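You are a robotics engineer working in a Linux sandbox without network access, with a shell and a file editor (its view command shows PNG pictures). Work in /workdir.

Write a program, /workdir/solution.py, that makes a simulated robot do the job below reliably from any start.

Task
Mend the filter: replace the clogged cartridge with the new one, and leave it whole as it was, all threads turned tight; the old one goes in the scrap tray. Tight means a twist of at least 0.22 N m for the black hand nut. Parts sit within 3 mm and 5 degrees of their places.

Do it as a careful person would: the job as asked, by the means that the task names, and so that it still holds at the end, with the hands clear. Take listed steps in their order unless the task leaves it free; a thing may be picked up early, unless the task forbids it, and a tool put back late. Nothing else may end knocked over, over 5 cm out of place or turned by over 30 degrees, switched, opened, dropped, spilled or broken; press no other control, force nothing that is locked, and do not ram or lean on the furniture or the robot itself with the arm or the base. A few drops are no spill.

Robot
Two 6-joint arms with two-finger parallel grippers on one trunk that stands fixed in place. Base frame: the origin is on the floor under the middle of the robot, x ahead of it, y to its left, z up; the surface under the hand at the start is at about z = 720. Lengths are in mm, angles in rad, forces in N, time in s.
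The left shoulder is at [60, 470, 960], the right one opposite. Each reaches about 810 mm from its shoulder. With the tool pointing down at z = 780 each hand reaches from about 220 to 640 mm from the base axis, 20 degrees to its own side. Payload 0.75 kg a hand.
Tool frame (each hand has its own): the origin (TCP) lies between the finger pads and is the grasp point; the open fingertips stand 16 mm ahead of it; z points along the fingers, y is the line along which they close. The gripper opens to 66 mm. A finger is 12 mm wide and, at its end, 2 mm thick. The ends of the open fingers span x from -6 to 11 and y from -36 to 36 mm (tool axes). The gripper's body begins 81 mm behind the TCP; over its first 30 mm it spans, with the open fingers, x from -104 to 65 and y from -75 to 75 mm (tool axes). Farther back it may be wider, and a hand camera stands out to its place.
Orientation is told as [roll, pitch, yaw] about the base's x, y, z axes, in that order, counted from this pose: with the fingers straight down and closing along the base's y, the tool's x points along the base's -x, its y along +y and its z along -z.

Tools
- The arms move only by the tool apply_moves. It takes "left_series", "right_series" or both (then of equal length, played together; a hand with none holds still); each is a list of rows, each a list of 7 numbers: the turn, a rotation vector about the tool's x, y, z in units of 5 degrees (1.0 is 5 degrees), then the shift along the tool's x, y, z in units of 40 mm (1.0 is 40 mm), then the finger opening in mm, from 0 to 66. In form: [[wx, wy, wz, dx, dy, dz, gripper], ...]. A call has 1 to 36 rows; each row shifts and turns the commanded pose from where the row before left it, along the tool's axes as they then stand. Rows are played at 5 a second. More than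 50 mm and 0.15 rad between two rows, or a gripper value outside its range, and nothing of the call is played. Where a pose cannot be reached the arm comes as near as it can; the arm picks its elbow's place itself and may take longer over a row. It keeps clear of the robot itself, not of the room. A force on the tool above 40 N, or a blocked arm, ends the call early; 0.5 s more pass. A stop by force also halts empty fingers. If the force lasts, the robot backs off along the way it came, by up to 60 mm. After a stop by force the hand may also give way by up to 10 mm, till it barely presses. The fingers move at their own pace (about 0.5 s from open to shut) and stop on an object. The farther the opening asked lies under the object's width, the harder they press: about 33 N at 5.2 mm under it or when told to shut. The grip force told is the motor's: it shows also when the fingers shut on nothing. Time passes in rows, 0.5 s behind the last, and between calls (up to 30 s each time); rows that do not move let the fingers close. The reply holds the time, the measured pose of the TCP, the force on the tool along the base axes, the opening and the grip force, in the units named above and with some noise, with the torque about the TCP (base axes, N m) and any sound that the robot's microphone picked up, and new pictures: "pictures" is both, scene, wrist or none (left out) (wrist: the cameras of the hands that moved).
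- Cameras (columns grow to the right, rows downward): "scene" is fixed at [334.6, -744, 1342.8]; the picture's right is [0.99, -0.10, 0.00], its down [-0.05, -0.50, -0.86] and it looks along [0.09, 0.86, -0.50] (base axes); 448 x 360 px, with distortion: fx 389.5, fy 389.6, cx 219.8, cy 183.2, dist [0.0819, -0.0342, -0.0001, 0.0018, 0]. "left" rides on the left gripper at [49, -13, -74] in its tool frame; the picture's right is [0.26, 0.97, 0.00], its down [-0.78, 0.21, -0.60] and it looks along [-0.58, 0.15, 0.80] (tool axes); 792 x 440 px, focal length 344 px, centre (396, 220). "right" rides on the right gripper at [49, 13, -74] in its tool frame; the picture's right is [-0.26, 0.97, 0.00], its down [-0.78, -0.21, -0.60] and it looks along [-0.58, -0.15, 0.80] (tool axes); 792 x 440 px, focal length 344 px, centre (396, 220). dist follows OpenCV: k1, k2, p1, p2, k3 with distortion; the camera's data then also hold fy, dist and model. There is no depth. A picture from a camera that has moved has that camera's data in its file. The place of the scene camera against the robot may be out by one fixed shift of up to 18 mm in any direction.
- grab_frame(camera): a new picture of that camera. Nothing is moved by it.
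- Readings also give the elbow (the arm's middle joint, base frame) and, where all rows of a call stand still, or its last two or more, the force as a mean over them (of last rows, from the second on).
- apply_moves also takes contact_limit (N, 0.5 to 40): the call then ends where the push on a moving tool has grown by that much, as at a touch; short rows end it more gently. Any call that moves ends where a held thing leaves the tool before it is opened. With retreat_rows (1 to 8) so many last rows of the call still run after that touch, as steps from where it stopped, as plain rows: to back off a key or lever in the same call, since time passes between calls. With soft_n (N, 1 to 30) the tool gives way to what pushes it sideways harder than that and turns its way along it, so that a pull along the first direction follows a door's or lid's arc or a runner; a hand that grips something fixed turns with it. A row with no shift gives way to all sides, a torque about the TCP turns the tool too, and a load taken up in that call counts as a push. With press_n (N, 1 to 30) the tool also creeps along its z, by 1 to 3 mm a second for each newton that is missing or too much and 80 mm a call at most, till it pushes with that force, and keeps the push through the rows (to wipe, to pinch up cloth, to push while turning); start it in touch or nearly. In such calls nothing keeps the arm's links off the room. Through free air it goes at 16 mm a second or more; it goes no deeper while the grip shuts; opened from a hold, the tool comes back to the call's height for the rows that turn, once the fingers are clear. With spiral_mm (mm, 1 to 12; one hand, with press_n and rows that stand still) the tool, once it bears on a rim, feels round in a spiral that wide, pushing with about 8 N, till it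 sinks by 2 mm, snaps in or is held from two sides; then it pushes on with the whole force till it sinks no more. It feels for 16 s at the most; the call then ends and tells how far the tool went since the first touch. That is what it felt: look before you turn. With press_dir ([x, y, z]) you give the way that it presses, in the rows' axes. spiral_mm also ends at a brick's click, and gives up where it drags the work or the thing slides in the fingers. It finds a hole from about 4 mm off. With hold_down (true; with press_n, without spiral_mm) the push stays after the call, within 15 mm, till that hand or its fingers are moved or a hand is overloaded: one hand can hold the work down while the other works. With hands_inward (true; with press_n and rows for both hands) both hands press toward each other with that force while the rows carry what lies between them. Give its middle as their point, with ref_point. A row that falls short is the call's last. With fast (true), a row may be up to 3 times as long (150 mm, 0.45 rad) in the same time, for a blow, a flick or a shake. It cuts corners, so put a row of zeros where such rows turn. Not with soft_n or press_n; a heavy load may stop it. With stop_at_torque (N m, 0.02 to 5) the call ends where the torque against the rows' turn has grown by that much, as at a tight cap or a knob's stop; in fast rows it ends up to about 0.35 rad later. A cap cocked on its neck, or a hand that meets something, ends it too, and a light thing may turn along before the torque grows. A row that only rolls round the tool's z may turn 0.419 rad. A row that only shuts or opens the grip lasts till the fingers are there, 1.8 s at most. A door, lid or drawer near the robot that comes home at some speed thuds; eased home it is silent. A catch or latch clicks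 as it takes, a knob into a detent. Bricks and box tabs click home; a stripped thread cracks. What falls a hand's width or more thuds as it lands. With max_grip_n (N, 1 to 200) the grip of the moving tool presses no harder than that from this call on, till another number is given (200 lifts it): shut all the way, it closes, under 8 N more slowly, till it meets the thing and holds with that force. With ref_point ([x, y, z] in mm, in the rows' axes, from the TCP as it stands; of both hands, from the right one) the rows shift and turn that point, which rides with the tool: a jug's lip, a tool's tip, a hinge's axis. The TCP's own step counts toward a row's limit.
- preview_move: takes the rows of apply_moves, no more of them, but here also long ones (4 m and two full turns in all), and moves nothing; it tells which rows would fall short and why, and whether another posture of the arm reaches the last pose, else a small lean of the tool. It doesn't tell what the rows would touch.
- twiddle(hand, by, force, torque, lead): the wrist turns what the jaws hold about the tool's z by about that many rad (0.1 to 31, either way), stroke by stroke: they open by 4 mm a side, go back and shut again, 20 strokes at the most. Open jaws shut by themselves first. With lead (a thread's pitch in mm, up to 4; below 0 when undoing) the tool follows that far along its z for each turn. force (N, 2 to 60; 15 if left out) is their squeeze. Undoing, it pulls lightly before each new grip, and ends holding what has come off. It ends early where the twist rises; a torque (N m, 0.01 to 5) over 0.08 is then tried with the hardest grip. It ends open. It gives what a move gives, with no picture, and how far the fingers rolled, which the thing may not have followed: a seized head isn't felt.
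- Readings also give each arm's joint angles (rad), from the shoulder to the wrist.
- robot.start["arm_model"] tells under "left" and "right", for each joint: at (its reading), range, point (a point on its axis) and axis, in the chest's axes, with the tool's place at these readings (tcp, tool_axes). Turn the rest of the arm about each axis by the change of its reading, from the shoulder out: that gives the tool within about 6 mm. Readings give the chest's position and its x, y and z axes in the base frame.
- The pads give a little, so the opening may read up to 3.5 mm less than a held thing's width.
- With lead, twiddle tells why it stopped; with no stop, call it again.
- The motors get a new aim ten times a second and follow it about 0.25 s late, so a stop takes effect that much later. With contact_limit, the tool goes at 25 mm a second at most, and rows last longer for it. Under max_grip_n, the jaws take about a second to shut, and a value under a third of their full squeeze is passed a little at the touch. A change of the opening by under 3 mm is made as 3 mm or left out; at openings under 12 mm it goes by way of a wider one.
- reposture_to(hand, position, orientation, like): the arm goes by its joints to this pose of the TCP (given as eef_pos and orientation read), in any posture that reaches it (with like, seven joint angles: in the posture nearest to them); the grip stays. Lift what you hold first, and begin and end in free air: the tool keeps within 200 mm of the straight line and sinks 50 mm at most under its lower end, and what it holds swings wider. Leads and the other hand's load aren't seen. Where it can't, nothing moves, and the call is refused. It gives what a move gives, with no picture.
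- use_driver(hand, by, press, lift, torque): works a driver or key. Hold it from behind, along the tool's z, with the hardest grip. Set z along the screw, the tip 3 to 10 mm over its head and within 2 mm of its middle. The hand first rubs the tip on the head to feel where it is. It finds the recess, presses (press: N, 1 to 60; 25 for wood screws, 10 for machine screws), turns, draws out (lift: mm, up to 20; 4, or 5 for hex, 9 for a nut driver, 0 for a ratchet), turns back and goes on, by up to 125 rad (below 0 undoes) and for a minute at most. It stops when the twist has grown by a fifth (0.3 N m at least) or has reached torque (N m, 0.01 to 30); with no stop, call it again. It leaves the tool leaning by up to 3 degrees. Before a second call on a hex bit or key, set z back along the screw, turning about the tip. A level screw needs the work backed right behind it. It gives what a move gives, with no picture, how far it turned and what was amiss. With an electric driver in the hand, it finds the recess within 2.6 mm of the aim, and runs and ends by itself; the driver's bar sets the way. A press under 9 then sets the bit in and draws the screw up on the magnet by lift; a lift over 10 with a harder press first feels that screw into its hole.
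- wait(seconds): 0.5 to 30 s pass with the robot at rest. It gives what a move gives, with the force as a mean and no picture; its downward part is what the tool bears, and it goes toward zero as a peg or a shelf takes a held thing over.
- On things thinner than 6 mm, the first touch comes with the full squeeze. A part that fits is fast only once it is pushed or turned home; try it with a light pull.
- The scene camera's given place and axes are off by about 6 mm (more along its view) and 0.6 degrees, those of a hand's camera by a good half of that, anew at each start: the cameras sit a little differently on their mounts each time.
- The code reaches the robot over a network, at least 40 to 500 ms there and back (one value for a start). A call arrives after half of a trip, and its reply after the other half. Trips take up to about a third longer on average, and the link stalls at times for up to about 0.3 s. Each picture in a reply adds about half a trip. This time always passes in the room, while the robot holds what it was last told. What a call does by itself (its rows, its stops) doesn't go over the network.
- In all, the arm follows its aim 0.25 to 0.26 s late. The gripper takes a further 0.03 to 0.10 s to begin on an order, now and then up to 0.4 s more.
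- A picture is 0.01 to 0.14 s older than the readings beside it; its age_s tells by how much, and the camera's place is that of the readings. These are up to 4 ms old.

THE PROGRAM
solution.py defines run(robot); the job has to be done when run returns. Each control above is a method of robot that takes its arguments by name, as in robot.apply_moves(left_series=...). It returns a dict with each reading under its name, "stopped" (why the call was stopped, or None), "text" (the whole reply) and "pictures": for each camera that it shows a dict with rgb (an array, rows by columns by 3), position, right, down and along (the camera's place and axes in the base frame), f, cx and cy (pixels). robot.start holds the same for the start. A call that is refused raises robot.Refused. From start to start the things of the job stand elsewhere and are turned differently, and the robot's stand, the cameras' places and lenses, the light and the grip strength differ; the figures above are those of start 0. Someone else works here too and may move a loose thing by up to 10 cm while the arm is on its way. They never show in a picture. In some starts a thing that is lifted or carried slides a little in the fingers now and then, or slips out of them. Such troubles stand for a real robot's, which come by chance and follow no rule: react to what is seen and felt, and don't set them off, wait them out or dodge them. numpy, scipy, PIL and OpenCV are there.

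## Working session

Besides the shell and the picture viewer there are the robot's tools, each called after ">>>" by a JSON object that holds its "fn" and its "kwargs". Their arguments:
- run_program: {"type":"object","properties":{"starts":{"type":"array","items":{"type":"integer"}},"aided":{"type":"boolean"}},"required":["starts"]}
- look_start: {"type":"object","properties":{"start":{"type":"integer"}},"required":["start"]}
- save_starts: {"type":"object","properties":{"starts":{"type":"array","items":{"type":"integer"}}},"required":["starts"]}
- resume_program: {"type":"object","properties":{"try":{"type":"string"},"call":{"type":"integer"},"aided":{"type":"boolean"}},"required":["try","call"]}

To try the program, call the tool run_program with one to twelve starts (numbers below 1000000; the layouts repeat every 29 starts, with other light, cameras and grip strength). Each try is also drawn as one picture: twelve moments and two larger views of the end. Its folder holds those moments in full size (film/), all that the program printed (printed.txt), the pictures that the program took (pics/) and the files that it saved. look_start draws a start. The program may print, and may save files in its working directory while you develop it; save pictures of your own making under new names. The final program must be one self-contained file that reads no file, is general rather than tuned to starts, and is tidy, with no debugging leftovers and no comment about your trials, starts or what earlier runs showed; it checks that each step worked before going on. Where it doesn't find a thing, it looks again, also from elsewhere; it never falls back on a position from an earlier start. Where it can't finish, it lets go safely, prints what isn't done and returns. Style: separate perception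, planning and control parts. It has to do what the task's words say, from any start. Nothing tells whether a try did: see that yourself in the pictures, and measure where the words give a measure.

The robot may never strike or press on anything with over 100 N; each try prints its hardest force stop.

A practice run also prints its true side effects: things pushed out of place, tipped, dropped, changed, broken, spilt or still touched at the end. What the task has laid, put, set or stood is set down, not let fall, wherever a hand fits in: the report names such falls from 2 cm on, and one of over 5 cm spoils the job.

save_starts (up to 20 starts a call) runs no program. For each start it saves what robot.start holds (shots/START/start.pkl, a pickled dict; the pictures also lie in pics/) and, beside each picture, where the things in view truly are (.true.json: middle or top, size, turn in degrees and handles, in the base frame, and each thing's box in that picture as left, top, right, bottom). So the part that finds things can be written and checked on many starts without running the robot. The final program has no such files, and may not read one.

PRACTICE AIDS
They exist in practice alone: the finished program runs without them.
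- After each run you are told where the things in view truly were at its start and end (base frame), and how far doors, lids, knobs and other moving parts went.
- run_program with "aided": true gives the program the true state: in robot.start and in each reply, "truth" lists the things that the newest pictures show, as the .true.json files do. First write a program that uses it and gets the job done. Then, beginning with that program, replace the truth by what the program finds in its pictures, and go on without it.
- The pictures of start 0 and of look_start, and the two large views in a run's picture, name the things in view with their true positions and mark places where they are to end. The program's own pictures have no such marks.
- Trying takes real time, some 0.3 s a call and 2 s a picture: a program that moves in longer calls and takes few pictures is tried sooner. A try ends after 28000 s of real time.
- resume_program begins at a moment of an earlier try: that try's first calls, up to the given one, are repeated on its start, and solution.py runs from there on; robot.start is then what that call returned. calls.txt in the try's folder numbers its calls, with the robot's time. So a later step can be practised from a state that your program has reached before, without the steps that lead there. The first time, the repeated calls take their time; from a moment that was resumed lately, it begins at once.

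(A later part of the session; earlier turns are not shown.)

```bash
cd /workdir && cat src/60_planning.py
```

```text
# ======================================================================================
# Planning: reach, clearance, viewpoints, grasps, free places and ways
# ======================================================================================

JOINT_RANGE = np.array([[-2.9, -1.0, ELBOW_STRAIGHT + 0.28, -2.9, 0.3, -2.93], [2.9, 1.1, 2.7, 2.9, 2.09, 2.93]])
REST = {"left": tool_pose((270, 320, 1060), -0.62, 0.2), "right": tool_pose((270, -320, 1060), 0.62, 0.2)}
CARRY_LEVEL = TABLE + ROD_TOP + 14  # the underside of a carried thing clears everything that stands about
GRIP_HEIGHT = {"nut": 22.0, "housing": 92.0, "base": 102.0, "old cartridge": 76.0, "new cartridge": 76.0}
GRIP_TILTS = (0.15, 0.3, 0.45, 0.6, 0.75, 0.9, 1.05)
TIPPING_TILTS = (-0.75, -0.6, -0.45, -0.3, -0.15, 0.0, 0.15, 0.3, 0.45, 0.6, 0.75)
TURNING_RANGE = 566.0  # from a shoulder, within which an upright hand can turn the nut and lift it


def reachable(hand, *tools, slack=0.0):
    return all((JOINT_RANGE[0] - slack < joints).all() and (joints < JOINT_RANGE[1] + slack).all()
               for joints in map(hand.reading_for, tools))


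def awkwardness(hand, tool):
    """Grows as the wrist is twisted or the elbow stretched; infinite out of reach."""
    if not reachable(hand, tool):
        return np.inf
    joints = hand.reading_for(tool)
    return 0.4 * abs(joints[3]) + 0.1 * abs(joints[5]) + 1.5 * max(0.0, 0.75 + ELBOW_STRAIGHT - joints[2])


def heading_to(hand, point):
    return bearing(SHOULDER[hand.name], point)


def range_to(hand, point):
    return np.hypot(*(point[:2] - SHOULDER[hand.name][:2]))


def backed(tool, distance):
    return tool @ pose(UP * -distance)


def looking_at(hand, point, distance, tilt, swing=0.0):
    """A tool pose that shows a point in the open part of the picture, between the fingertips."""
    sight = CAMERA_MOUNT[hand.name][:3, :3] @ [0, -0.15, 1]
    tool = tool_pose((0, 0, 0), heading_to(hand, point) + swing, tilt)
    return pose(point - apply(tool, CAMERA_MOUNT[hand.name][:3, 3] + sight * distance)) @ tool


def entry_depth(thing):
    """How far the tool is drawn back from its grasp for the fingertips to be clear of the thing."""
    return thing.height - GRIP_HEIGHT[thing.name] + 28


def grip_angle(grasp):
    """The tilt that the hand has in a grasp (its pose in the thing's frame) while the thing is upright."""
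    return np.pi - lean(grasp)


def release_lean(thing, grasp):
    """The least lean at which a thing can be put down without the hand meeting the table.

    A toppled thing may have to be stood up in stages, by way of the leans near which it rests.
    """
    if thing.name == "nut":
        return next((angle for angle in (0.0, 1.0, 1.75) if grip_angle(grasp) - angle <= 0.87), np.pi)
    return 0.0 if grip_angle(grasp) <= 1.35 and grasp[2, 3] > GRIP_HEIGHT[thing.name] - 15 else 1.57


def toppled_grasps(thing, frame):
    """The (effort, tool) in which the fingers can close on a thing that lies in a pose. A tube offers its length."""
    heights, rolls = [GRIP_HEIGHT[thing.name]], [0.0]
    if thing.name != "nut":
        heights, rolls = heights + [thing.height / 2, 20.0], [0.0, 0.3, -0.3, 0.6, -0.6]
    count = 12 if lean(frame) > 2.6 else 2
    headings = bearing((0, 0), frame[:3, 2]) + np.arange(count) * 2 * np.pi / count
    fingers = np.vstack([part.points for part in hand_parts(66.0)[2:]])
    for height, roll, heading, tilt in product(heights, rolls, headings, TIPPING_TILTS):
        tool = pose(apply(frame, UP * height), frame[:3, 2] * roll) @ tool_pose((0, 0, 0), heading, tilt)
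        back = max(0.0, TABLE + 4 - apply(tool, fingers)[:, 2].min()) / -tool[2, 2]
        if back < 10 or not roll:
            yield tilt ** 2 + 2 * roll ** 2 + 0.003 * abs(height - thing.height / 2), backed(tool, back)


def within_reach(hand, tool):
    """The pose, drawn towards the shoulder as far as is needed; if that does not help, with the joints held back."""
    for distance in range(0, 240, 12):
        nearer = pose(rot(UP * heading_to(hand, tool[:3, 3])) @ [-distance, 0, 0]) @ tool
        if reachable(hand, nearer):
            return nearer
    return hand.pose_at(np.clip(hand.reading_for(tool), JOINT_RANGE[0] + 0.01, JOINT_RANGE[1] - 0.01))


def sweep(hand, *corners):
    """Poses from corner to corner: on straight ways, with the last joint kept off its stop, or else by the joints."""
    path = []
    for start, end in zip(corners, corners[1:]):
        first, last = hand.reading_for(start), hand.reading_for(end)
        roll = last[5] - first[5]
        unrolled = end @ pose(turn=UP * -roll)
        count = max(len(line(start, unrolled)), int(abs(roll) / 0.12) + 1)
        leg = [blend(start, unrolled, share) @ pose(turn=UP * roll * share) for share in np.linspace(0, 1, count + 1)]
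        if not reachable(hand, *leg, slack=0.05):
            leg = [hand.pose_at(joints) for joints in np.linspace(first, last, 2 * count + 1)]
        path += leg[1:]
    return path


def separation(body, frames, other):
    """The least distance from a thing or a hand of a body, given as (pose, part) pairs, at any of its poses."""
    frame, parts = other.pose(), other.parts
    skin = np.vstack([apply(place, part.skin) for place, part in body])
    skin = np.vstack([apply(inverse(frame) @ one, skin) for one in frames])
    other_skin = np.vstack([part.skin for part in parts])
    other_skin = np.vstack([apply(inverse(one) @ frame, other_skin) for one in frames])
    return min([part.distances(skin).max(1).min() for part in parts]
               + [part.distances(apply(inverse(place), other_skin)).max(1).min() for place, part in body])


class Place:
    """Where a thing is to rest, and at what lean: an offset from the thing that bears it, or a point on the table."""

    def __init__(self, support, offset, leaning=0.0):
        self.support, self.offset, self.leaning = support, np.array(offset, float), leaning
        self.on_rod = support is not None and support.name == "base"

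    def position(self):
        return apply(self.support.pose(), self.offset) if self.support else self.offset

    def posture(self, thing, grasp):
        """A held thing's pose against an upright frame at the place; it leans so that the hand is raised."""
        turns = [rot(grasp[:3, 1] * side * self.leaning) for side in (1, -1)]
        return thing.resting(min(turns, key=lambda turn: turn[2] @ grasp[:3, 2]))

    def headroom(self):
        """How far a thing has to go straight up to be free of the place."""
        return CARRY_LEVEL - self.position()[2] if self.on_rod else 45.0


def place_of(thing):
    return Place(thing.parent, thing.local[:3, 3])


class Planner:
    def __init__(self, scene):
        self.scene = scene

    # ---- clearance and ways ----

    def clearance(self, hand, tools, ignore=(), gap=None):
        """The least distance of the hand and its load, at any of the poses, from all other things."""
        held = [thing for thing in self.scene.things.values() if thing.parent is hand]
        own = [(pose(), part) for part in hand_parts(gap or hand.gap)]
        own += [(thing.local, part) for thing in held if thing not in ignore for part in thing.parts]
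        lowest = min(apply(tool @ frame, part.skin)[:, 2].min() for tool in tools for frame, part in own)
        least = 4 * (lowest - TABLE)  # the table's height is known far better than the things' places
        for other in self.scene.solids():
            if other is not hand and other not in held and other not in ignore:
                least = min(least, separation(own, tools, other) - (25 if isinstance(other, Hand) else 0))
        return least

    def route(self, hand, goal):
        """Poses from here to the goal: straight if that is clear, else over the top. None if there is no way."""
        start = hand.pose()
        at_ends, top = self.clearance(hand, [start, goal]) - 1, max(start[2, 3], goal[2, 3])
        if at_ends < 1 or not reachable(hand, goal):
            return None
        for margin, height in product((min(25, at_ends), min(10, at_ends / 2)), [None, *np.arange(top, 1140, 35)]):
            corners = [start, goal]
            if height:
                corners[1:1] = [within_reach(hand, raised(end, height - end[2, 3])) for end in corners]
            path = sweep(hand, *corners)
            if reachable(hand, *path, slack=0.05) and self.clearance(hand, path) >= margin:
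                return path
        return None

    def way_over(self, hand, load, goal):
        """A route to the goal on which a load is first raised to the carrying level, and above it if that can be."""
        start = hand.pose()
        high = within_reach(hand, raised(start, max(0.0, CARRY_LEVEL - load.position()[2])))
        for extra in (25, 12, 0):
            up = sweep(hand, start, raised(high, extra))
            over = sweep(hand, raised(high, extra), raised(goal, extra), goal)
            if reachable(hand, *up, *over, slack=0.05) and self.clearance(hand, over) > 9:
                return up + over
        return self.route(hand, goal)

    def way_to_view(self, hand, point, distance, tilt, swing=0.0, margin=30.0):
        """A route to the viewpoint nearest to the wished one that can be had."""
        for farther in (0, 30, 60, 100, 150, 220):
            for more in (0, 0.12, -0.12, 0.25, -0.25, 0.4):
                tool = looking_at(hand, point, distance + farther, tilt + more, swing)
                if reachable(hand, tool) and tool[2, 3] > 915 and self.clearance(hand, [tool]) > margin:
                    path = self.route(hand, tool)
                    if path:
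                        return path
        return None

    # ---- grasps and places ----

    def placing(self, hand, thing, place, grasp=None):
        """The easiest clear way to have a round thing at a place, as it is held or in a given grasp: (cost, tool).

        A thing that is left leaning should point away from the shoulder; so it is easiest to tip up further.
        """
        grasp = inverse(thing.local) if grasp is None else grasp
        spot, posture, options = place.position(), place.posture(thing, grasp), []
        for angle in np.arange(36) * np.pi / 18:
            tool = pose(spot, UP * (heading_to(hand, spot) + angle)) @ posture @ grasp
            if abs(tool[2, 1]) < 0.25 and reachable(hand, tool):
                tools = [tool, backed(tool, entry_depth(thing))] + [raised(tool, place.headroom() / k) for k in (2, 1)]
                outward = rot(UP * angle)[0] @ posture[:3, 2]
                options.append((max(awkwardness(hand, one) for one in tools) + abs(tool[2, 1]) - outward / 2, tools))
        on_spot = [other for other in self.scene.things.values()
                   if other.name in SEATS and other.parent and np.hypot(*(other.position() - spot)[:2]) < 10]
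        for cost, tools in sorted(options, key=lambda option: option[0]):
            if cost < np.inf and self.clearance(hand, tools, [thing, *on_spot, *self.scene.hands.values()], 66.0) > 10:
                return cost, tools[0]
        return np.inf, None

    @staticmethod
    def tilts(thing, onward):
        """The tilts at which a thing may be gripped. The nut goes onto the rod in an upright hand, to be turned."""
        if thing.name != "nut":
            return GRIP_TILTS
        return (0.0,) if onward else (0.0, *GRIP_TILTS)

    def suits(self, hand, thing, place, grasp=None):
        """Whether a thing can be stood at a place, as it is held or in a given grasp."""
        grasp = inverse(thing.local) if grasp is None else grasp
        return (grip_angle(grasp) < max(self.tilts(thing, place)) + 0.12 and not release_lean(thing, grasp)
                and self.placing(hand, thing, place, grasp)[1] is not None)

    def grasp(self, thing, place, onward=None):
        """The easiest (hand, tool) to take a thing from a place with, such that it can be stood at another; or None."""
        best, choice = np.inf, None
        for hand in self.scene.hands.values():
            for tilt in self.tilts(thing, onward):
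                grasp = tool_pose(UP * GRIP_HEIGHT[thing.name], 0, tilt)
                cost, tool = self.placing(hand, thing, place, grasp) if tilt < best else (np.inf, None)
                if onward and cost < np.inf:
                    cost += self.placing(hand, thing, onward, grasp)[0]
                if cost + tilt < best:
                    best, choice = cost + tilt, (hand, tool)
        return choice

    def relaying(self, thing, onward):
        """The (hand, tool) to take a thing with, to put it where it can be taken anew for the onward place; or None."""
        for tilt, hand in product(self.tilts(thing, None), self.scene.hands.values()):
            grasp = tool_pose(UP * GRIP_HEIGHT[thing.name], 0, tilt)
            tool = self.placing(hand, thing, place_of(thing), grasp)[1]
            if tool is not None and self.parking(hand, thing, onward, grasp):
                return hand, tool
        return None

    def lying_holds(self, thing, frame, most_lean, margin):
        """The clear (hand, tool, grasp) on a thing that lies in a pose, to put it down at a lean; the best first."""
        hands, body, options = list(self.scene.hands.values()), [(pose(), GRIPPER_BODY), (pose(), CAMERA_BODY)], []
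        for (effort, tool), hand in product(toppled_grasps(thing, frame), hands):
            grasp, tools = inverse(frame) @ tool, [tool, backed(tool, entry_depth(thing)), raised(tool, 45)]
            leaning = release_lean(thing, grasp)
            if leaning < most_lean:
                cost = effort + max(awkwardness(hand, one) for one in tools) + (grip_angle(grasp) - leaning) ** 2
                options.append((cost + 2 * leaning, hand, tools, grasp))
        for cost, hand, tools, grasp in sorted(options, key=lambda option: option[0]):
            if (cost < np.inf and separation(body, [thing.pose() @ grasp], thing) > 5
                    and self.clearance(hand, tools, [thing, *hands], 66.0) > margin):
                yield hand, tools[0], grasp

    def tipping(self, thing, onward):
        """The easiest (hand, tool) to take a toppled thing with, to put it down as upright as can be; or None."""
        for margin in (6, 1):
            for hand, tool, grasp in islice(self.lying_holds(thing, thing.pose(), lean(thing.pose()) + 0.3, margin), 12):
                if onward and self.suits(hand, thing, onward, grasp) or self.parking(hand, thing, grasp=grasp):
                    return hand, tool
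        return None

    def leads_on(self, thing, spot, frame, onward):
        """Whether a thing that is put on a spot can be taken again, to be tipped up further or brought onward."""
        if spot.leaning:
            return any(self.lying_holds(thing, frame, spot.leaning - 0.3, 10))
        return self.grasp(thing, spot, onward) is not None

    def free_places(self, thing):
        """The cells of the table, each with a cost for standing a thing there: bare all round, far from the edges."""
        cells, bare = self.scene.cells.reshape(-1, 3), np.pad(self.scene.bare, 1).astype(np.uint8)
        top = cv2.fillConvexPoly(bare.copy(), cv2.convexHull(cv2.findNonZero(bare)), 1)
        room, edge = (10 * cv2.distanceTransform(area, cv2.DIST_L2, 5)[1:-1, 1:-1].ravel() for area in (bare, top))
        cost = np.where(room > thing.radius + 22, 0.01 * np.maximum(0, 100 - room), np.inf)
        cost += 0.006 * np.maximum(0, 170 - edge)
        for other in self.scene.things.values():
            if other.known and other is not thing:
                local = apply(inverse(other.pose()), cells)
                apart = np.min([part.distances(local)[:, :16].max(1) for part in other.parts], axis=0)
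                cost += np.where(apart > thing.radius + 30, 0.008 * np.maximum(0, 140 - apart), np.inf)
        return cells, cost

    def parking(self, hand, thing, onward=None, grasp=None):
        """The best free place for a hand to put a thing down, from which it can be brought to another; or None."""
        grasp = inverse(thing.local) if grasp is None else grasp
        leaning = release_lean(thing, grasp)
        onward = None if leaning else onward
        cells, crowding = self.free_places(thing)
        cost = crowding + 0.002 * np.linalg.norm(cells - thing.position(), axis=1)
        cost += 0.003 * np.maximum(0, cells[:, 0] - 480)
        next_hand = min(self.scene.hands.values(), key=lambda one: range_to(one, onward.position())) if onward else hand
        for one in {hand, next_hand}:
            ranges = np.linalg.norm(cells[:, :2] - SHOULDER[one.name][:2], axis=1)
            cost += 0.006 * np.maximum(0, np.abs(ranges - 420) - 70)
        for passed_over in range(25, 105, 2):
            best = cost.argmin()
            spot = Place(None, cells[best], leaning)
            effort, tool = self.placing(hand, thing, spot, grasp) if cost[best] < np.inf else (np.inf, None)
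            if effort < 1.2:
                frame = tool @ inverse(grasp)
                ends = apply(frame, np.outer([thing.radius, thing.height - thing.radius], UP))
                under = [np.linalg.norm(cells - end, axis=1).argmin() for end in ends]
                if crowding[under].max() < np.inf and self.leads_on(thing, spot, frame, onward):
                    return spot
            cost[np.linalg.norm(cells - cells[best], axis=1) < passed_over] = np.inf
        return None

    # ---- shifting the whole filter ----

    def shifts_into_range(self):
        """Ways to shift the filter after which an upright hand reaches its nut, the shortest first."""
        foot, shifts = self.scene.things["base"].position(), []
        for hand, aside in product(self.scene.hands.values(), (0.0, 0.3, -0.3, 0.6, -0.6)):
            distance = (range_to(hand, foot) - TURNING_RANGE + 18) / np.cos(aside)
            shifts.append(rot(UP * (heading_to(hand, foot) + aside)) @ [-distance, 0, 0])
        return sorted(shifts, key=np.linalg.norm)

    def shifting(self, shifts):
        """The (hand, tool, shift) to slide the filter with, by the first shift that has room; or None.

        The pads are a hinge about the line on which they close, so the pull should go nearly along that line.
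        """
        base = self.scene.things["base"]
        centre = base.position() + UP * GRIP_HEIGHT["base"]
        whole, body = self.scene.group(base), [(pose(), part) for part in base.parts]
        others = [thing for thing in self.scene.things.values() if thing.known and thing not in whole]
        for swings, shift in product(((1.05, -1.05, 0.8, -0.8), (0.5, -0.5, 0.0)), shifts):
            frames = [pose(shift * share) @ base.pose() for share in (0.5, 1.0)]
            if min(separation(body, frames, other) for other in others) < 10:
                continue
            hand = min(self.scene.hands.values(), key=lambda one: range_to(one, centre + shift / 2))
            outward = shift * np.sign(shift @ (centre - SHOULDER[hand.name]))
            for swing, tilt in product(swings, (0.45, 0.6, 0.3)):  # a tilted hand keeps the elbow bent
                tool = tool_pose(centre, bearing((0, 0), outward) + swing, tilt)
                tools = [tool, backed(tool, entry_depth(base)), pose(shift) @ tool]
                if (max(awkwardness(hand, one) for one in tools) < 0.6
                        and self.clearance(hand, tools[:2], [*whole[1:], *self.scene.hands.values()], 66.0) > 5):
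                    return hand, tool, shift
        return None
```

```bash
cd /workdir && cat src/70_job.py src/72_handling.py
```

```text
# ======================================================================================
# The job, part 1: moving about and looking
# ======================================================================================

SURVEY_POINTS = [(430, -40), (560, -200), (560, 170), (380, -240), (380, 170), (520, -400), (650, -30)]


class Looking:
    def __init__(self, robot):
        self.rig = Rig(robot)
        self.scene, self.arms = self.rig.scene, self.rig.arms
        self.planner = Planner(self.scene)
        self.base, self.housing, self.nut, self.old, self.new, self.tray = self.scene.things.values()
        self.needed = list(self.scene.things.values())
        self.first_turn = None  # how the base stood at the beginning
        self.shifted = np.zeros(3)  # how far the filter has been slid to bring it closer

    def other(self, arm):
        return self.arms["left" if arm.side == "right" else "right"]

    def nearest(self, point):
        return sorted(self.arms.values(), key=lambda arm: range_to(arm.hand, point))

    def go(self, arm, path):
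        if path is None:
            raise Trouble(f"the {arm.side} hand has no free way")
        if not arm.command_known:
            arm.synchronise()
        arm.follow(path)

    def travel(self, arm, goal):
        if np.linalg.norm(difference(arm.hand.pose(), goal) * spread(1, 100)) > 3:
            self.go(arm, self.planner.route(arm.hand, goal))

    def rest(self, arm):
        if np.linalg.norm(arm.error(REST[arm.side])) > 30:
            self.travel(arm, REST[arm.side])

    def look(self, arm, seek=()):
        """Takes a picture. Returns the things that showed where they are now believed to be."""
        view = self.rig.view(arm)
        seen = self.scene.observe(view)
        for thing in seek:
            if not thing.known and (self.scene.search_rod(view, thing) or self.scene.search(view, thing)):
                seen += self.scene.group(thing)
        if self.housing in seen and self.housing.toppled():
            self.scene.tell_ends(view, self.housing)
        return seen

    def look_at(self, arm, point, distance, tilt, swing=0.0, seek=(), margin=30.0):
        path = self.planner.way_to_view(arm.hand, np.array(point, float), distance, tilt, swing, margin)
        if path is None:
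            return []
        self.go(arm, path)
        return self.look(arm, seek)

    def find(self, things, first=()):
        """Looks over the table, with either hand and from several sides, until all the things are known."""
        for swing in (0.0, 0.5, -0.5):
            for x, y in [*first, *SURVEY_POINTS]:
                if all(thing.known for thing in things):
                    return
                point = np.array([x, y, TABLE + 40])
                arm = min(self.nearest(point), key=lambda one: self.scene.load(one.hand) is not None)
                self.rest(self.other(arm))
                self.look_at(arm, point, 450, 0.05, swing, things)
        missing = [thing.name for thing in things if not thing.known]
        if missing:
            raise Trouble("the " + " and the ".join(missing) + " cannot be found")

    def inspect(self, thing):
        """Looks from two sides at how a thing lies."""
        arm = self.nearest(thing.middle())[0]
        self.rest(self.other(arm))
        for swing in (0.8, -0.8):
            self.look_at(arm, thing.middle(), 330, 0.05, swing)

    def calibrate(self):
        """Learns how each camera sits on its hand, from the clearest of several pictures of the fingers."""
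        for arm in self.arms.values():
            arm.synchronise()
            arm.move(REST[arm.side])
        for arm in self.arms.values():
            fits = []
            for roll in (0.7, -0.7, 0.0, 1.4, -1.4):
                arm.move(REST[arm.side] @ pose(turn=UP * roll))
                fits.append(self.scene.fit_fingers(self.rig.view(arm)))
                support, belief = max(fits, key=lambda fit: fit[0])
                if len(fits) >= 3 and support > 0.93:
                    break
            if support < 0.75:
                raise Trouble(f"the {arm.side} camera does not show its fingers")
            self.scene.belief.restore(belief)
            arm.move(REST[arm.side])

    def survey(self):
        """Finds the things, then shows each arm the filter from several sides to learn that arm's errors."""
        wanted = (self.base, self.tray, self.new)
        for arm in self.arms.values():
            self.look(arm, wanted)
        self.find(wanted)
        for arm in self.nearest(self.base.position())[::-1]:
            self.rest(self.other(arm))
            for distance, tilt, swing in ((380, 0.35, 0), (300, 0.0, 0.6), (300, 0.0, -0.6), (290, -0.15, 0)):
                self.look_at(arm, self.base.position() + UP * 80, distance, tilt, swing)
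        self.first_turn = self.base.pose()[:3, :3]


# ======================================================================================
# The job, part 2: taking things and standing them somewhere
# ======================================================================================

NUDGED = spread((1.0, 1.0, 0), (0, 0, 0.02))
SIDE_STEPS = np.array([(0, 0), (0, 0), (2, 0), (-2, 0), (0, 2), (0, -2), (3, 3), (-3, 3), (-3, -3), (3, -3)])

# The stretches of its way down the rod, in heights above its seat, on which a part can catch.
NARROWS = {"new cartridge": ((130, 106), (26, -12)), "housing": ((134, 92), (24, -12)), "nut": ((10, -12),)}


class Handling(Looking):
    def watch(self, arm, point):
        """Has the other hand look at what this one does, leaving it room to swing round."""
        return self.look_at(self.other(arm), point, 330, 0.42, margin=75)

    def holder(self, thing):
        return self.arms[thing.parent.name] if isinstance(thing.parent, Hand) else None

    # ---- taking ----

    def approach(self, arm, thing, tool):
        """Brings the open fingers round a thing, checking on the way. False if the thing has moved meanwhile."""
        planned, entry, centre = thing.pose(), entry_depth(thing), UP * GRIP_HEIGHT[thing.name]

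        def shift():
            return apply(thing.pose(), centre) - apply(planned, centre)

        def aim(back):
            return backed(pose(shift()) @ tool, back)

        self.rest(self.other(arm))
        arm.command_known = False
        for back in (entry + 65, entry):
            self.travel(arm, within_reach(arm.hand, aim(back)))
            if thing not in self.look(arm):
                raise Lost(self.scene.root(thing), "is not seen")
            if np.linalg.norm(shift()) > 12 or lean(inverse(planned) @ thing.pose()) > 0.12:
                return False
        arm.settle(aim(entry - 2), 1.3, 4)
        arm.move(aim(entry - 24), 10)
        if not arm.settle(aim(entry - 24), 2, 4, tries=3):
            raise Trouble(f"the fingers do not go round the {thing.name}")
        arm.move(aim(0), 10)
        arm.settle(aim(0), 1.3, 2.5, tries=3)
        if arm.error(aim(0))[2] > 4 or np.hypot(*arm.error(aim(0))[:2]) > 4:
            raise Trouble(f"the fingers do not get down to their grip on the {thing.name}")
        return True

    def reach(self, thing, choose):
        """Brings a hand round a thing, in the grasp that choose() gives for where it stands. Returns the arm."""
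        for _ in range(4):
            choice = choose()
            if choice is None:
                raise Trouble(f"the {thing.name} cannot be reached")
            if self.approach(self.arms[choice[0].name], thing, choice[1]):
                return self.arms[choice[0].name]
        raise Lost(self.scene.root(thing), "does not stay in its place")

    def grip(self, arm, thing):
        if abs(arm.fingers(0) - WIDTH[thing.name]) > 3.5:
            raise Lost(self.scene.root(thing), f"is not where the fingers sought the {thing.name}")

    def lift(self, arm, thing):
        """Draws a gripped thing straight out of its place; or, if the filter would come along, leaves it there."""
        place, start, standing, foot = place_of(thing), arm.hand.pose(), thing.local, self.base.position()
        held = inverse(start) @ thing.pose()
        held[1, 3] -= apply(held, UP * GRIP_HEIGHT[thing.name])[1]  # the pads have centred it
        thing.reset(arm.hand, held, spread(1.0, (0.015, 0.015, 0.03)))
        heights, sags = ((10, 22), (8, 5)) if thing is self.nut else ((20, 42), (26, 18))
        for height in heights if place.on_rod else ():
            arm.move(raised(start, height), 4, free=False)
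            self.base.loosen(NUDGED)
            sag = sags[0] if self.base in self.look(self.other(arm)) else sags[1]
            if arm.error(start)[2] < height - sag or np.linalg.norm(self.base.position() - foot) > 4:
                arm.move(start, 4, free=False)
                thing.reset(self.base, standing, spread(0.5, (0.002, 0.002, 0.05)))
                return False
        arm.move(raised(start, place.headroom()), 15)
        self.look(arm)
        return True

    def take(self, thing, onward=None):
        """Takes a thing; if that can be, in a grasp with which it can be stood at the place. Returns the arm."""
        def choose():
            if thing.toppled():
                return self.planner.tipping(thing, onward)
            return self.planner.grasp(thing, place_of(thing), onward) or self.planner.relaying(thing, onward)

        arm = self.reach(thing, choose)
        if thing.parent is self.base:
            self.watch(arm, thing.position() + UP * 60)
        self.grip(arm, thing)
        if not self.lift(arm, thing):
            raise Trouble(f"the {thing.name} does not come off")
        return arm

    def fetch(self, thing, place):
        """Gets a thing into a hand that can stand it at the place, by way of the table if need be."""
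        for _ in range(6):
            arm = self.holder(thing) or self.take(thing, place)
            if self.planner.suits(arm.hand, thing, place):
                return arm
            self.park(arm, thing, place)
        raise Trouble(f"the place for the {thing.name} cannot be reached")

    # ---- standing ----

    def standing(self, thing, place, height=0.0, aside=(0, 0)):
        """The tool pose, turned least from the present one, that has the held thing in its posture over the place."""
        posture = place.posture(thing, inverse(thing.local))
        frame = pose(place.position() + np.r_[aside, height], righted(thing.pose() @ inverse(posture)))
        return frame @ posture @ inverse(thing.local)

    def carry(self, arm, thing, place):
        """Carries a held thing to above a place, and makes sure that the place is still there."""
        for _ in range(4):
            planned, tool = place.position(), self.planner.placing(arm.hand, thing, place)[1]
            if tool is None:
                raise Trouble(f"the place for the {thing.name} cannot be reached")
            self.rest(self.other(arm))
            above = within_reach(arm.hand, raised(tool, CARRY_LEVEL - planned[2]))
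            self.go(arm, self.planner.way_over(arm.hand, thing, above))
            seen = self.look(arm)
            if place.on_rod or place.support and place.support not in seen:
                seen += self.watch(arm, planned + UP * (100 if place.on_rod else 30))
            if place.support and place.support not in seen:
                raise Lost(place.support, "is not seen")
            if np.linalg.norm(place.position() - planned) < 10:
                return
        raise Lost(place.support, "does not stay in its place")

    def line_up(self, arm, thing, place, height, aside):
        """Holds a thing upright at a height over its place on the rod, as both cameras see it."""
        arm.move(self.standing(thing, place, height, aside), 12)
        for _ in range(4):
            thing.loosen(spread(0.4, 0.004))
            if self.base not in self.look(arm) + self.look(self.other(arm)):
                raise Lost(self.base, "is not seen")
            tool, foot = self.standing(thing, place, height, aside), thing.local[:3, 3]
            far = np.hypot(*arm.error(tool, foot)[:2]) > 2.5 or lean(thing.pose()) > 0.03
            if arm.settle(tool, 0.9, 2.5, foot) and not far:
                return

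    def height_over(self, arm, thing, place):
        """How far a held thing is above its place on the rod, as the other hand sees it."""
        thing.loosen(spread((0.5, 0.5, 2.0), 0.004))
        self.base.loosen(NUDGED)
        self.look(arm)
        self.look(self.other(arm))
        return thing.position()[2] - place.position()[2]

    def mount(self, arm, thing, place):
        """Lets a held thing down the rod until it bears on its place; where it catches, tries a little to each side."""
        for top, bottom in NARROWS[thing.name]:
            for aside in SIDE_STEPS:
                self.line_up(arm, thing, place, top, aside)
                stopped = arm.lower(self.standing(thing, place, bottom, aside), -bottom, 9 if bottom > 0 else 4.5)
                if not stopped and bottom > 0 or stopped and abs(self.height_over(arm, thing, place)) < 2:
                    break
            else:
                raise Trouble(f"the {thing.name} does not go home")

    def set_down(self, arm, thing, place):
        """Lets a held thing down until the table or the tray bears it."""
        arm.move(self.standing(thing, place, 45))
        self.look(arm)
        arm.move(self.standing(thing, place, 7), 10)
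        if not arm.lower(self.standing(thing, place, -20), 20) or arm.error(self.standing(thing, place))[2] > 14:
            raise Trouble(f"the {thing.name} does not come to stand")

    def leave(self, thing, place):
        """From now on a held thing is reckoned as standing at the place."""
        frame = self.standing(thing, place) @ thing.local
        frame[:2, 3] = thing.position()[:2]
        if place.support:
            sigma = spread((1, 1, 0.5) if place.on_rod else (2, 2, 0), (0, 0, 0.05))
            thing.reset(place.support, inverse(place.support.pose()) @ frame, sigma)
        else:
            thing.reset(None, frame)
            thing.loosen_on_table(2, 0.05)
        thing.disturbed &= place.support is None

    def let_go(self, arm, thing):
        """Opens the fingers, draws them off a thing and checks that it has stayed."""
        arm.relax()
        arm.fingers(66)
        arm.move(within_reach(arm.hand, backed(arm.hand.pose(), entry_depth(thing) + 6)), 15)
        if thing not in self.look(arm):
            raise Lost(self.scene.root(thing), "is not seen")

    def put(self, arm, thing, place):
        self.carry(arm, thing, place)
        (self.mount if place.on_rod else self.set_down)(arm, thing, place)
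        self.leave(thing, place)
        self.let_go(arm, thing)

    def park(self, arm, thing, onward=None):
        """Puts a held thing on a free spot of the table, from which it can be brought to the onward place."""
        spot = self.planner.parking(arm.hand, thing, onward) or self.planner.parking(arm.hand, thing)
        if spot is None:
            raise Trouble(f"there is no free place for the {thing.name}")
        self.put(arm, thing, spot)

    def shift_filter(self, shifts):
        """Slides the filter by one of the shifts that shifts() offers, held low so that it does not tip."""
        plans = []

        def choose():
            plans.append(self.planner.shifting(shifts()))
            return plans[-1]

        arm = self.reach(self.base, choose)
        self.grip(arm, self.base)
        start = arm.hand.pose()
        try:
            arm.move(pose(plans[-1][2]) @ start, 4, free=False)
        finally:
            self.shifted += arm.error(start) * [1, 1, 0]
            self.base.local = pose(arm.error(start) * [1, 1, 0]) @ self.base.local
            self.base.loosen(spread((5, 5, 0), (0, 0, 0.05)))
        reckoned = self.base.position()
        self.let_go(arm, self.base)
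        self.shifted += self.base.position() - reckoned
```

```bash
cd /workdir && cat src/74_threading.py src/80_main.py
```

```text
# ======================================================================================
# The job, part 3: undoing the nut and doing it up
# ======================================================================================

LEAD = THREAD_PITCH / (2 * np.pi)
SWING = 2.6  # the hand rolls so far to either side
TIGHT = 0.42  # N m at the wrist: 0.22 are asked for, and the wrist's friction and noise take up to 0.1
TIGHT_ENOUGH = 0.33  # where the twist gets no higher, because the pads or the base slip
LOOSE = 0.2  # a nut that runs freely stays under this
SEAT_STIFFNESS = 1.3  # N m for each rad, once the nut bears on the housing


class Threading(Handling):
    """The upright hand turns the nut with its last joint; positive angles do it up."""

    def nut_height(self):
        return self.nut.local[2, 3] - SEATS["nut"]

    def bring_near(self):
        """Moves the filter closer if it stands too far off for an upright hand to turn the nut."""
        for _ in range(4):
            if min(range_to(hand, self.base.position()) for hand in self.scene.hands.values()) < TURNING_RANGE:
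                return
            self.shift_filter(self.planner.shifts_into_range)
        raise Trouble("the filter cannot be brought within reach")

    def put_back(self):
        """Moves the filter back to where it stood, if it has been brought closer."""
        for _ in range(3):
            if np.linalg.norm(self.shifted) > 12:
                self.shift_filter(lambda: [-self.shifted])

    def stroke_pose(self, hand, roll=0.0):
        centre = self.nut.position() + UP * GRIP_HEIGHT["nut"]
        return tool_pose(centre, heading_to(hand, centre), roll=roll)

    def stroke_angle(self, arm):
        across = self.stroke_pose(arm.hand)[:3, :3].T @ arm.hand.pose()[:3, 0]
        return np.arctan2(across[1], across[0])

    def reach_nut(self):
        def choose():
            hand = self.nearest(self.nut.position())[0].hand
            return (hand, self.stroke_pose(hand)) if reachable(hand, self.stroke_pose(hand)) else None

        arm = self.reach(self.nut, choose)
        self.watch(arm, self.base.position() + UP * 110)
        return arm

    def turn_nut(self, arm, angle, pace=0.41, **options):
        """Rolls the gripping hand, and takes it that the nut has followed. Returns whether it was stopped."""
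        start = arm.joints()[5]
        stopped = arm.roll(angle, pace, **options)
        turned, height = arm.joints()[5] - start, self.nut_height()
        drop = np.clip(turned * LEAD, min(0.0, height - THREAD_LENGTH), max(0.0, height))
        self.nut.local = pose(UP * -drop) @ self.nut.local @ pose(turn=UP * -turned)
        self.nut.loosen(spread((0.1, 0.1, 0.05 + 0.04 * abs(turned)), (0, 0, 0.03)))
        self.base.loosen(NUDGED * min(1.0, abs(turned)))
        return bool(stopped)

    def regrip(self, arm, roll):
        """Takes a new grip on the nut, with the hand rolled to an angle."""
        arm.fingers(52)
        if not arm.command_known:
            arm.synchronise()
        arm.roll(roll - self.stroke_angle(arm))
        if self.nut not in self.look(arm):
            raise Lost(self.base, "is not seen")
        arm.settle(self.stroke_pose(arm.hand, self.stroke_angle(arm)), 1.0, 2.0)
        self.grip(arm, self.nut)

    def break_loose(self, arm):
        """Starts the nut, bearing down so that the base does not spin instead; if it does, it is turned back."""
        for push in (12, 22):
            self.regrip(arm, SWING)
            arm.bear_down(push)
            self.turn_nut(arm, -0.45, 0.08)
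            loose = abs(arm.twist()) < LOOSE
            if not loose:
                self.turn_nut(arm, 0.45, 0.08)
            arm.relax()
            if loose:
                return
        raise Trouble("the nut does not come loose")

    def undo(self, arm):
        """Turns the nut off its thread and lifts it."""
        if self.nut_height() < 2.5:
            self.break_loose(arm)
        left = (THREAD_LENGTH - self.nut_height()) / LEAD + SWING
        for _ in range(16):
            # An odd stroke comes first, so that the nut leaves the thread in the middle of a whole one.
            stroke = left % (2 * SWING) if left > 2 * SWING and left % (2 * SWING) > 0.5 else 2 * SWING
            self.regrip(arm, stroke - SWING)
            self.turn_nut(arm, -stroke)
            left -= stroke
            if left < 0.6 and self.lift(arm, self.nut):
                return
        raise Trouble("the nut does not come off")

    def start_thread(self):
        """Sets the nut on the rod, with the hand rolled back for a stroke. Returns the arm."""
        place = Place(self.base, UP * (SEATS["nut"] + THREAD_LENGTH))
        arm = self.fetch(self.nut, place)
        self.carry(arm, self.nut, place)
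        arm.roll(-SWING - arm.joints()[5])
        self.mount(arm, self.nut, place)
        self.leave(self.nut, place)
        return arm

    def run_down(self, arm):
        """Turns the gripped nut, stroke by stroke, until it meets resistance. False if it never does."""
        for _ in range(12):
            arm.bear_down(7)
            pace = 0.41 if self.nut_height() > 2 else 0.2
            met = self.turn_nut(arm, 2 * SWING, pace, stop_at_torque=0.12) or arm.twist() > LOOSE
            arm.relax()
            self.regrip(arm, -SWING)
            if met:
                return True
        return False

    def tighten(self, arm):
        """Winds the gripped nut on in short steps until it is tight. False if it turns on freely."""
        arm.bear_down(12)
        start, step, twists, tight = arm.joints()[5], 0.07, [0.0], False
        while not tight and arm.joints()[5] - start < 1.0:
            self.turn_nut(arm, step, 0.08)
            twists.append(arm.twist())
            tight = twists[-1] >= TIGHT or min(twists[-3:]) >= TIGHT_ENOUGH
            step = np.clip((TIGHT + 0.06 - twists[-1]) / SEAT_STIFFNESS, 0.06, 0.2)
        arm.relax()
        return tight

    def turn_back(self, arm):
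        """Undoing can walk the loose base round; the tight nut, still gripped, turns it back."""
        angle = min(rotvec(self.base.pose()[:3, :3] @ self.first_turn.T)[2], 1.0)
        if angle > 0.25:
            arm.roll(angle, 0.08)
            self.base.local = self.base.local @ pose(turn=UP * -angle)
            self.base.loosen(spread((3, 3, 0), (0, 0, 0.1)))

    def do_up(self, arm):
        """Runs the gripped nut down and tightens it. False if it does not go down or stays loose."""
        for _ in range(3):
            if not self.run_down(arm):
                return False
            if self.tighten(arm):
                return self.nut_height() < 2.5
            self.regrip(arm, -SWING)
        return False


# ======================================================================================
# The job, part 4: the steps in their order, and what to do when one fails
# ======================================================================================

class Job(Threading):
    def seat(self, thing):
        return Place(self.base, UP * SEATS[thing.name])

    def bring(self, thing, place):
        if thing.parent is not place.support or thing.position()[2] - place.position()[2] > 3:
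            self.put(self.fetch(thing, place), thing, place)

    def remove_nut(self):
        if self.nut.parent is self.base:
            self.bring_near()
            self.undo(self.reach_nut())
        if self.holder(self.nut):
            self.park(self.holder(self.nut), self.nut, self.seat(self.nut))

    def remove_housing(self):
        if self.housing.parent:
            self.park(self.holder(self.housing) or self.take(self.housing), self.housing, self.seat(self.housing))

    def scrap_old(self):
        off_middle = np.hypot(*(self.old.middle() - self.tray.position())[:2])
        if self.holder(self.old) or off_middle > 50:
            self.bring(self.old, Place(self.tray, UP * TRAY_FLOOR))

    def fit_new(self):
        self.bring(self.new, self.seat(self.new))

    def fit_housing(self):
        self.bring(self.housing, self.seat(self.housing))

    def fit_nut(self):
        if not self.holder(self.nut):
            self.bring_near()
        if self.nut.parent is self.base:
            arm = self.reach_nut()
            self.regrip(arm, -SWING)
        else:
            arm = self.start_thread()
        if not self.do_up(arm):
            self.undo(arm)
            raise Trouble("the nut does not go down on its thread")
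        self.turn_back(arm)
        self.let_go(arm, self.nut)

    def clear_hands(self):
        for arm in self.arms.values():
            self.rest(arm)

    def withdraw(self, arm):
        """Gets a hand out from among the things, with what it holds."""
        arm.synchronise()
        load, tool = self.scene.load(arm.hand), arm.hand.pose()
        if load:
            arm.move(within_reach(arm.hand, raised(tool, max(0.0, CARRY_LEVEL - load.position()[2]))), 15)
        else:
            arm.fingers(66)
            if tool[2, 3] < CARRY_LEVEL + 40:
                arm.move(within_reach(arm.hand, backed(tool, 70)), 15)

    def recover(self, trouble):
        """Gets the hands clear and finds again what is lost."""
        for arm in self.arms.values():
            self.withdraw(arm)
        if isinstance(trouble, Lost) and not self.holder(trouble.thing):
            self.scene.forget(trouble.thing)
        lost = [thing for thing in self.needed if not thing.known and thing.parent is None]
        self.find(lost, [thing.position()[:2] for thing in lost if thing.position().any()])
        for thing in filter(Thing.toppled, lost):
            self.inspect(thing)

    def attempt(self, step):
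        """Does a step; each one can be begun again from wherever it has failed."""
        trouble = None
        for _ in range(5):
            try:
                if trouble:
                    self.recover(trouble)
                return step()
            except (Trouble, self.rig.robot.Refused) as error:
                print(f"Trouble: {error}")
                trouble = error
        raise trouble

    def give_up(self):
        """Stands what is held on the table, lets go and gets the hands clear."""
        for arm in self.arms.values():
            try:
                self.withdraw(arm)
                if self.scene.load(arm.hand):
                    self.park(arm, self.scene.load(arm.hand))
                self.rest(arm)
            except (Trouble, self.rig.robot.Refused) as error:
                print(f"The {arm.side} hand could not get clear: {error}")

    def mend(self):
        steps = [("set the cameras up", self.calibrate), ("find the parts", self.survey),
                 ("take the nut off", self.remove_nut),
                 ("take the housing off", self.remove_housing), ("put the old cartridge in the tray", self.scrap_old),
                 ("put the new cartridge in", self.fit_new), ("put the housing on", self.fit_housing),
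                 ("do the nut up tight", self.fit_nut), ("put the filter back in its place", self.put_back),
                 ("get the hands clear", self.clear_hands)]
        undone = []
        for index, (name, step) in enumerate(steps):
            try:
                self.attempt(step)
            except (Trouble, self.rig.robot.Refused):
                self.give_up()
                if step != self.scrap_old or self.old.parent not in (None, self.tray):
                    undone += [later for later, _ in steps[index:]]
                    break
                undone.append(name)  # the old cartridge is off the rod, so the filter can still be made whole
            if step == self.scrap_old:
                self.needed = [self.base, self.housing, self.nut, self.new]
        print("Not done: " + "; ".join(undone) + "." if undone else "The filter is mended.")


def run(robot):
    Job(robot).mend()
```

```bash
cd /workdir && cat dev/full.py dev/tr.py dev/mk.sh && sed -n 1,80p dev/devlog.py && cat dev/inject2.py
```

```text
traced(Handling,'approach','lift','take','carry','line_up','mount','set_down','let_go','park','height_over','shift_filter')
traced(Threading,'undo','break_loose','start_thread','run_down','tighten','do_up')
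traced(Job,'recover','give_up')
traced(Arm,'lower','haul')
_tw=Arm.twist
def _twist(s):
    r=_tw(s)
    if abs(r)>.12: state(s,'twist %.2f'%r)
    return r
Arm.twist=_twist
_st=Arm.settle
def _settle(s,tool,*a,**k):
    n=len(s.rig.robot.log); r=_st(s,tool,*a,**k); n=len(s.rig.robot.log)-n
    SET.append(n)
    if not r: print('   settle failed',n,s.error(tool))
    return r
Arm.settle=_settle; SET=[]
def run(robot):
    import io, contextlib
    robot=Logged(robot); out=io.StringIO()
    try:
        with contextlib.redirect_stdout(out):
            J=Job(robot)
            if 'SNAP' in globals(): restore(J,SNAP); resumed(J)
            else: J.mend()
        print('settles',np.bincount(SET),'calls',len(robot.log),'t',J.rig.reply['clock'])
    except Exception: traceback.print_exc()
    finally:
        robot.save(); open('trace.txt','w').write(out.getvalue())
        print(*[l[:170] if l[0]!='#' and l[0]!=' ' else ' '.join(l.split()[:3])[:18] for l in out.getvalue().split('\n') if l[:3] in('Tro','Not','The') or 'approach False' in l or ' twist ' in l],sep=' | '); print('AT',[t.split()[0] for t in TROUBLES])
TROUBLES=[]
_rec=Job.recover
def _recover(s,t):
    TROUBLES.append('#%d %s'%(len(s.rig.robot.log)-1,str(t)[:60])); return _rec(s,t)
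Job.recover=_recover
# compact trace: truth of base/nut at each look along with calls
exec(open('/workdir/dev/core.py').read())
L=load(sys.argv[1]); a,b=(int(x) for x in sys.argv[2:4]); last=None
for i,(nm,kw,d) in list(enumerate(L))[a:b]:
    T={t['name']:t for t in d.get('truth',[])}
    s=''
    if nm=='apply_moves':
        h=[k for k in kw if k.endswith('_series')][0][:-7]; R=np.array(kw[h+'_series'])
        s='%s n%d roll %.2f g%d %s pos %s F %s Tz %.2f q5 %.2f gap %.1f %s'%(h[0],len(R),R[:,2].sum()*np.radians(5),R[-1,6],kw.get('stop_at_torque',''),np.array(d[h+'_eef_pos']),np.array(d[h+'_ft_force']).round(),d[h+'_wrist_torque'][2],d[h+'_joint angles'][6],d[h+'_finger_gap'],(d['stopped'] or '')[:18])
    elif nm=='grab_frame':
        s='look '+kw['camera'][0]
        B=T.get('water filter base')
        if B:
            y=np.radians(B['yaw']); r=np.array(B['centre'])-rot(UP*y)@[43.3,9,77]; s+=' rod %s y%d t%s'%(r,B['yaw'],B['tilt'])
        for k,n in (('black hand nut','N'),('clear filter housing','H')):
            if k in T: s+=' %s %s y%d t%s'%(n,np.array(T[k]['centre']),T[k]['yaw'],T[k]['tilt'])
        for n in d.get('notes',[]):
            if 'state' in n:
                fr=n['state']['frames']; S=Scene(); k=S.belief.frames.index(S.things['base']); s+=' est %s y%.0f'%(fr[k][1][:2,3],yaw(fr[k][1])); k=S.belief.frames.index(S.things['nut']); s+=' nh %.1f'%(fr[k][1][2,3]-144)
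    else: s=nm
    print(i,s.replace('. ',' ').replace('  ',' ').replace('  ',' ').replace('[ ','['))
#!/bin/bash
cd /workdir; cat src/*.py dev/devlog.py dev/devfit.py "$@" > solution.py; python3 -c "import solution" && date


# ---- development wrapper (not part of the final program) ----
import pickle, time, traceback
class Logged:
    def __init__(s, robot):
        s.r = robot; s.start = robot.start; s.Refused = robot.Refused; s.log = []; s.rec('start', {}, robot.start)
    def rec(s, name, kw, r):
        d = {k: v for k, v in r.items() if k != 'pictures'}
        d['pictures'] = {c: {**{k: v for k, v in p.items() if k != 'rgb'}, 'png': cv2.imencode('.png', p['rgb'][..., ::-1])[1]} for c, p in (r.get('pictures') or {}).items()}
        s.log.append((name, kw, d))
    def note(s, **kw): s.log[-1][2].setdefault('notes', []).append(kw)
    def __getattr__(s, name):
        def f(**kw):
            r = getattr(s.r, name)(**kw); s.rec(name, kw, r); return r
        return f
    def save(s): pickle.dump(s.log, open('log.pkl', 'wb'))
np.set_printoptions(precision=1, suppress=True, linewidth=200)
# dev only: let go on purpose at a random distance into some lifts
PICKS=[('nut',1),('housing',1),('old cartridge',1),('new cartridge',0),('housing',0),('nut',0)]
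DROPS={}; CUR=[None]; NDROP=2; WEIGHTS=np.array([1,1,1,2,2,1.5])
def tr(rig,word):
    for k in range(len(rig.robot.log)-1,0,-1):
        for t in rig.robot.log[k][2].get('truth') or []:
            if word in t['name'] and 'centre' in t: return '%s t%s @%d'%([int(x) for x in t['centre']],t.get('tilt'),k)
WORDS={'nut':'nut','housing':'housing','old cartridge':'clogged cartridge','new cartridge':'new cartridge'}
_ci=Looking.calibrate
def _cal(s):
    DROPS.clear(); rng=np.random.default_rng(int(abs(s.rig.robot.start['left_eef_pos'][0])*10+abs(s.rig.robot.start['right_eef_pos'][1])*1000))
    for k in rng.choice(6,NDROP,False,WEIGHTS/WEIGHTS.sum()): DROPS[PICKS[k]]=rng.uniform(100,260) if PICKS[k][1] and PICKS[k][0]!='nut' else rng.uniform(40,230)
    _ci(s)
Looking.calibrate=_cal
_li=Handling.lift
def _lift(s,arm,thing):
    key=(thing.name,int(thing.parent is s.base)); CUR[0]=[key,0.] if key in DROPS else None
    return _li(s,arm,thing)
Handling.lift=_lift
_fo=Arm.follow
def _follow(s,path,**k):
    t=s.rig.scene.load(s.hand)
    if t and CUR[0] and CUR[0][0] in DROPS:
        p=s.hand.position()
        for i,T in enumerate(path):
            CUR[0][1]+=np.linalg.norm(T[:3,3]-p); p=T[:3,3]
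            if CUR[0][1]>DROPS[CUR[0][0]]:
                _fo(s,path[:i+1],**k); d=DROPS.pop(CUR[0][0]); print('The DROP',t.name[:3],CUR[0][0][1],'d%d'%d,t.position().round().astype(int).tolist(),'#%d'%len(s.rig.robot.log)); CUR[0]=None
                s.fingers(WIDTH[t.name]+7); s.fingers(0); return
    return _fo(s,path,**k)
Arm.follow=_follow
_rc=Job.recover
def _rec2(s,t):
    _rc(s,t)
    if isinstance(t,Lost) and t.thing.name in WORDS: print('The found',t.thing.middle().round().astype(int).tolist(),'t%d'%np.degrees(lean(t.thing.pose())),'true',tr(s.rig,WORDS[t.thing.name]))
Job.recover=_rec2
```

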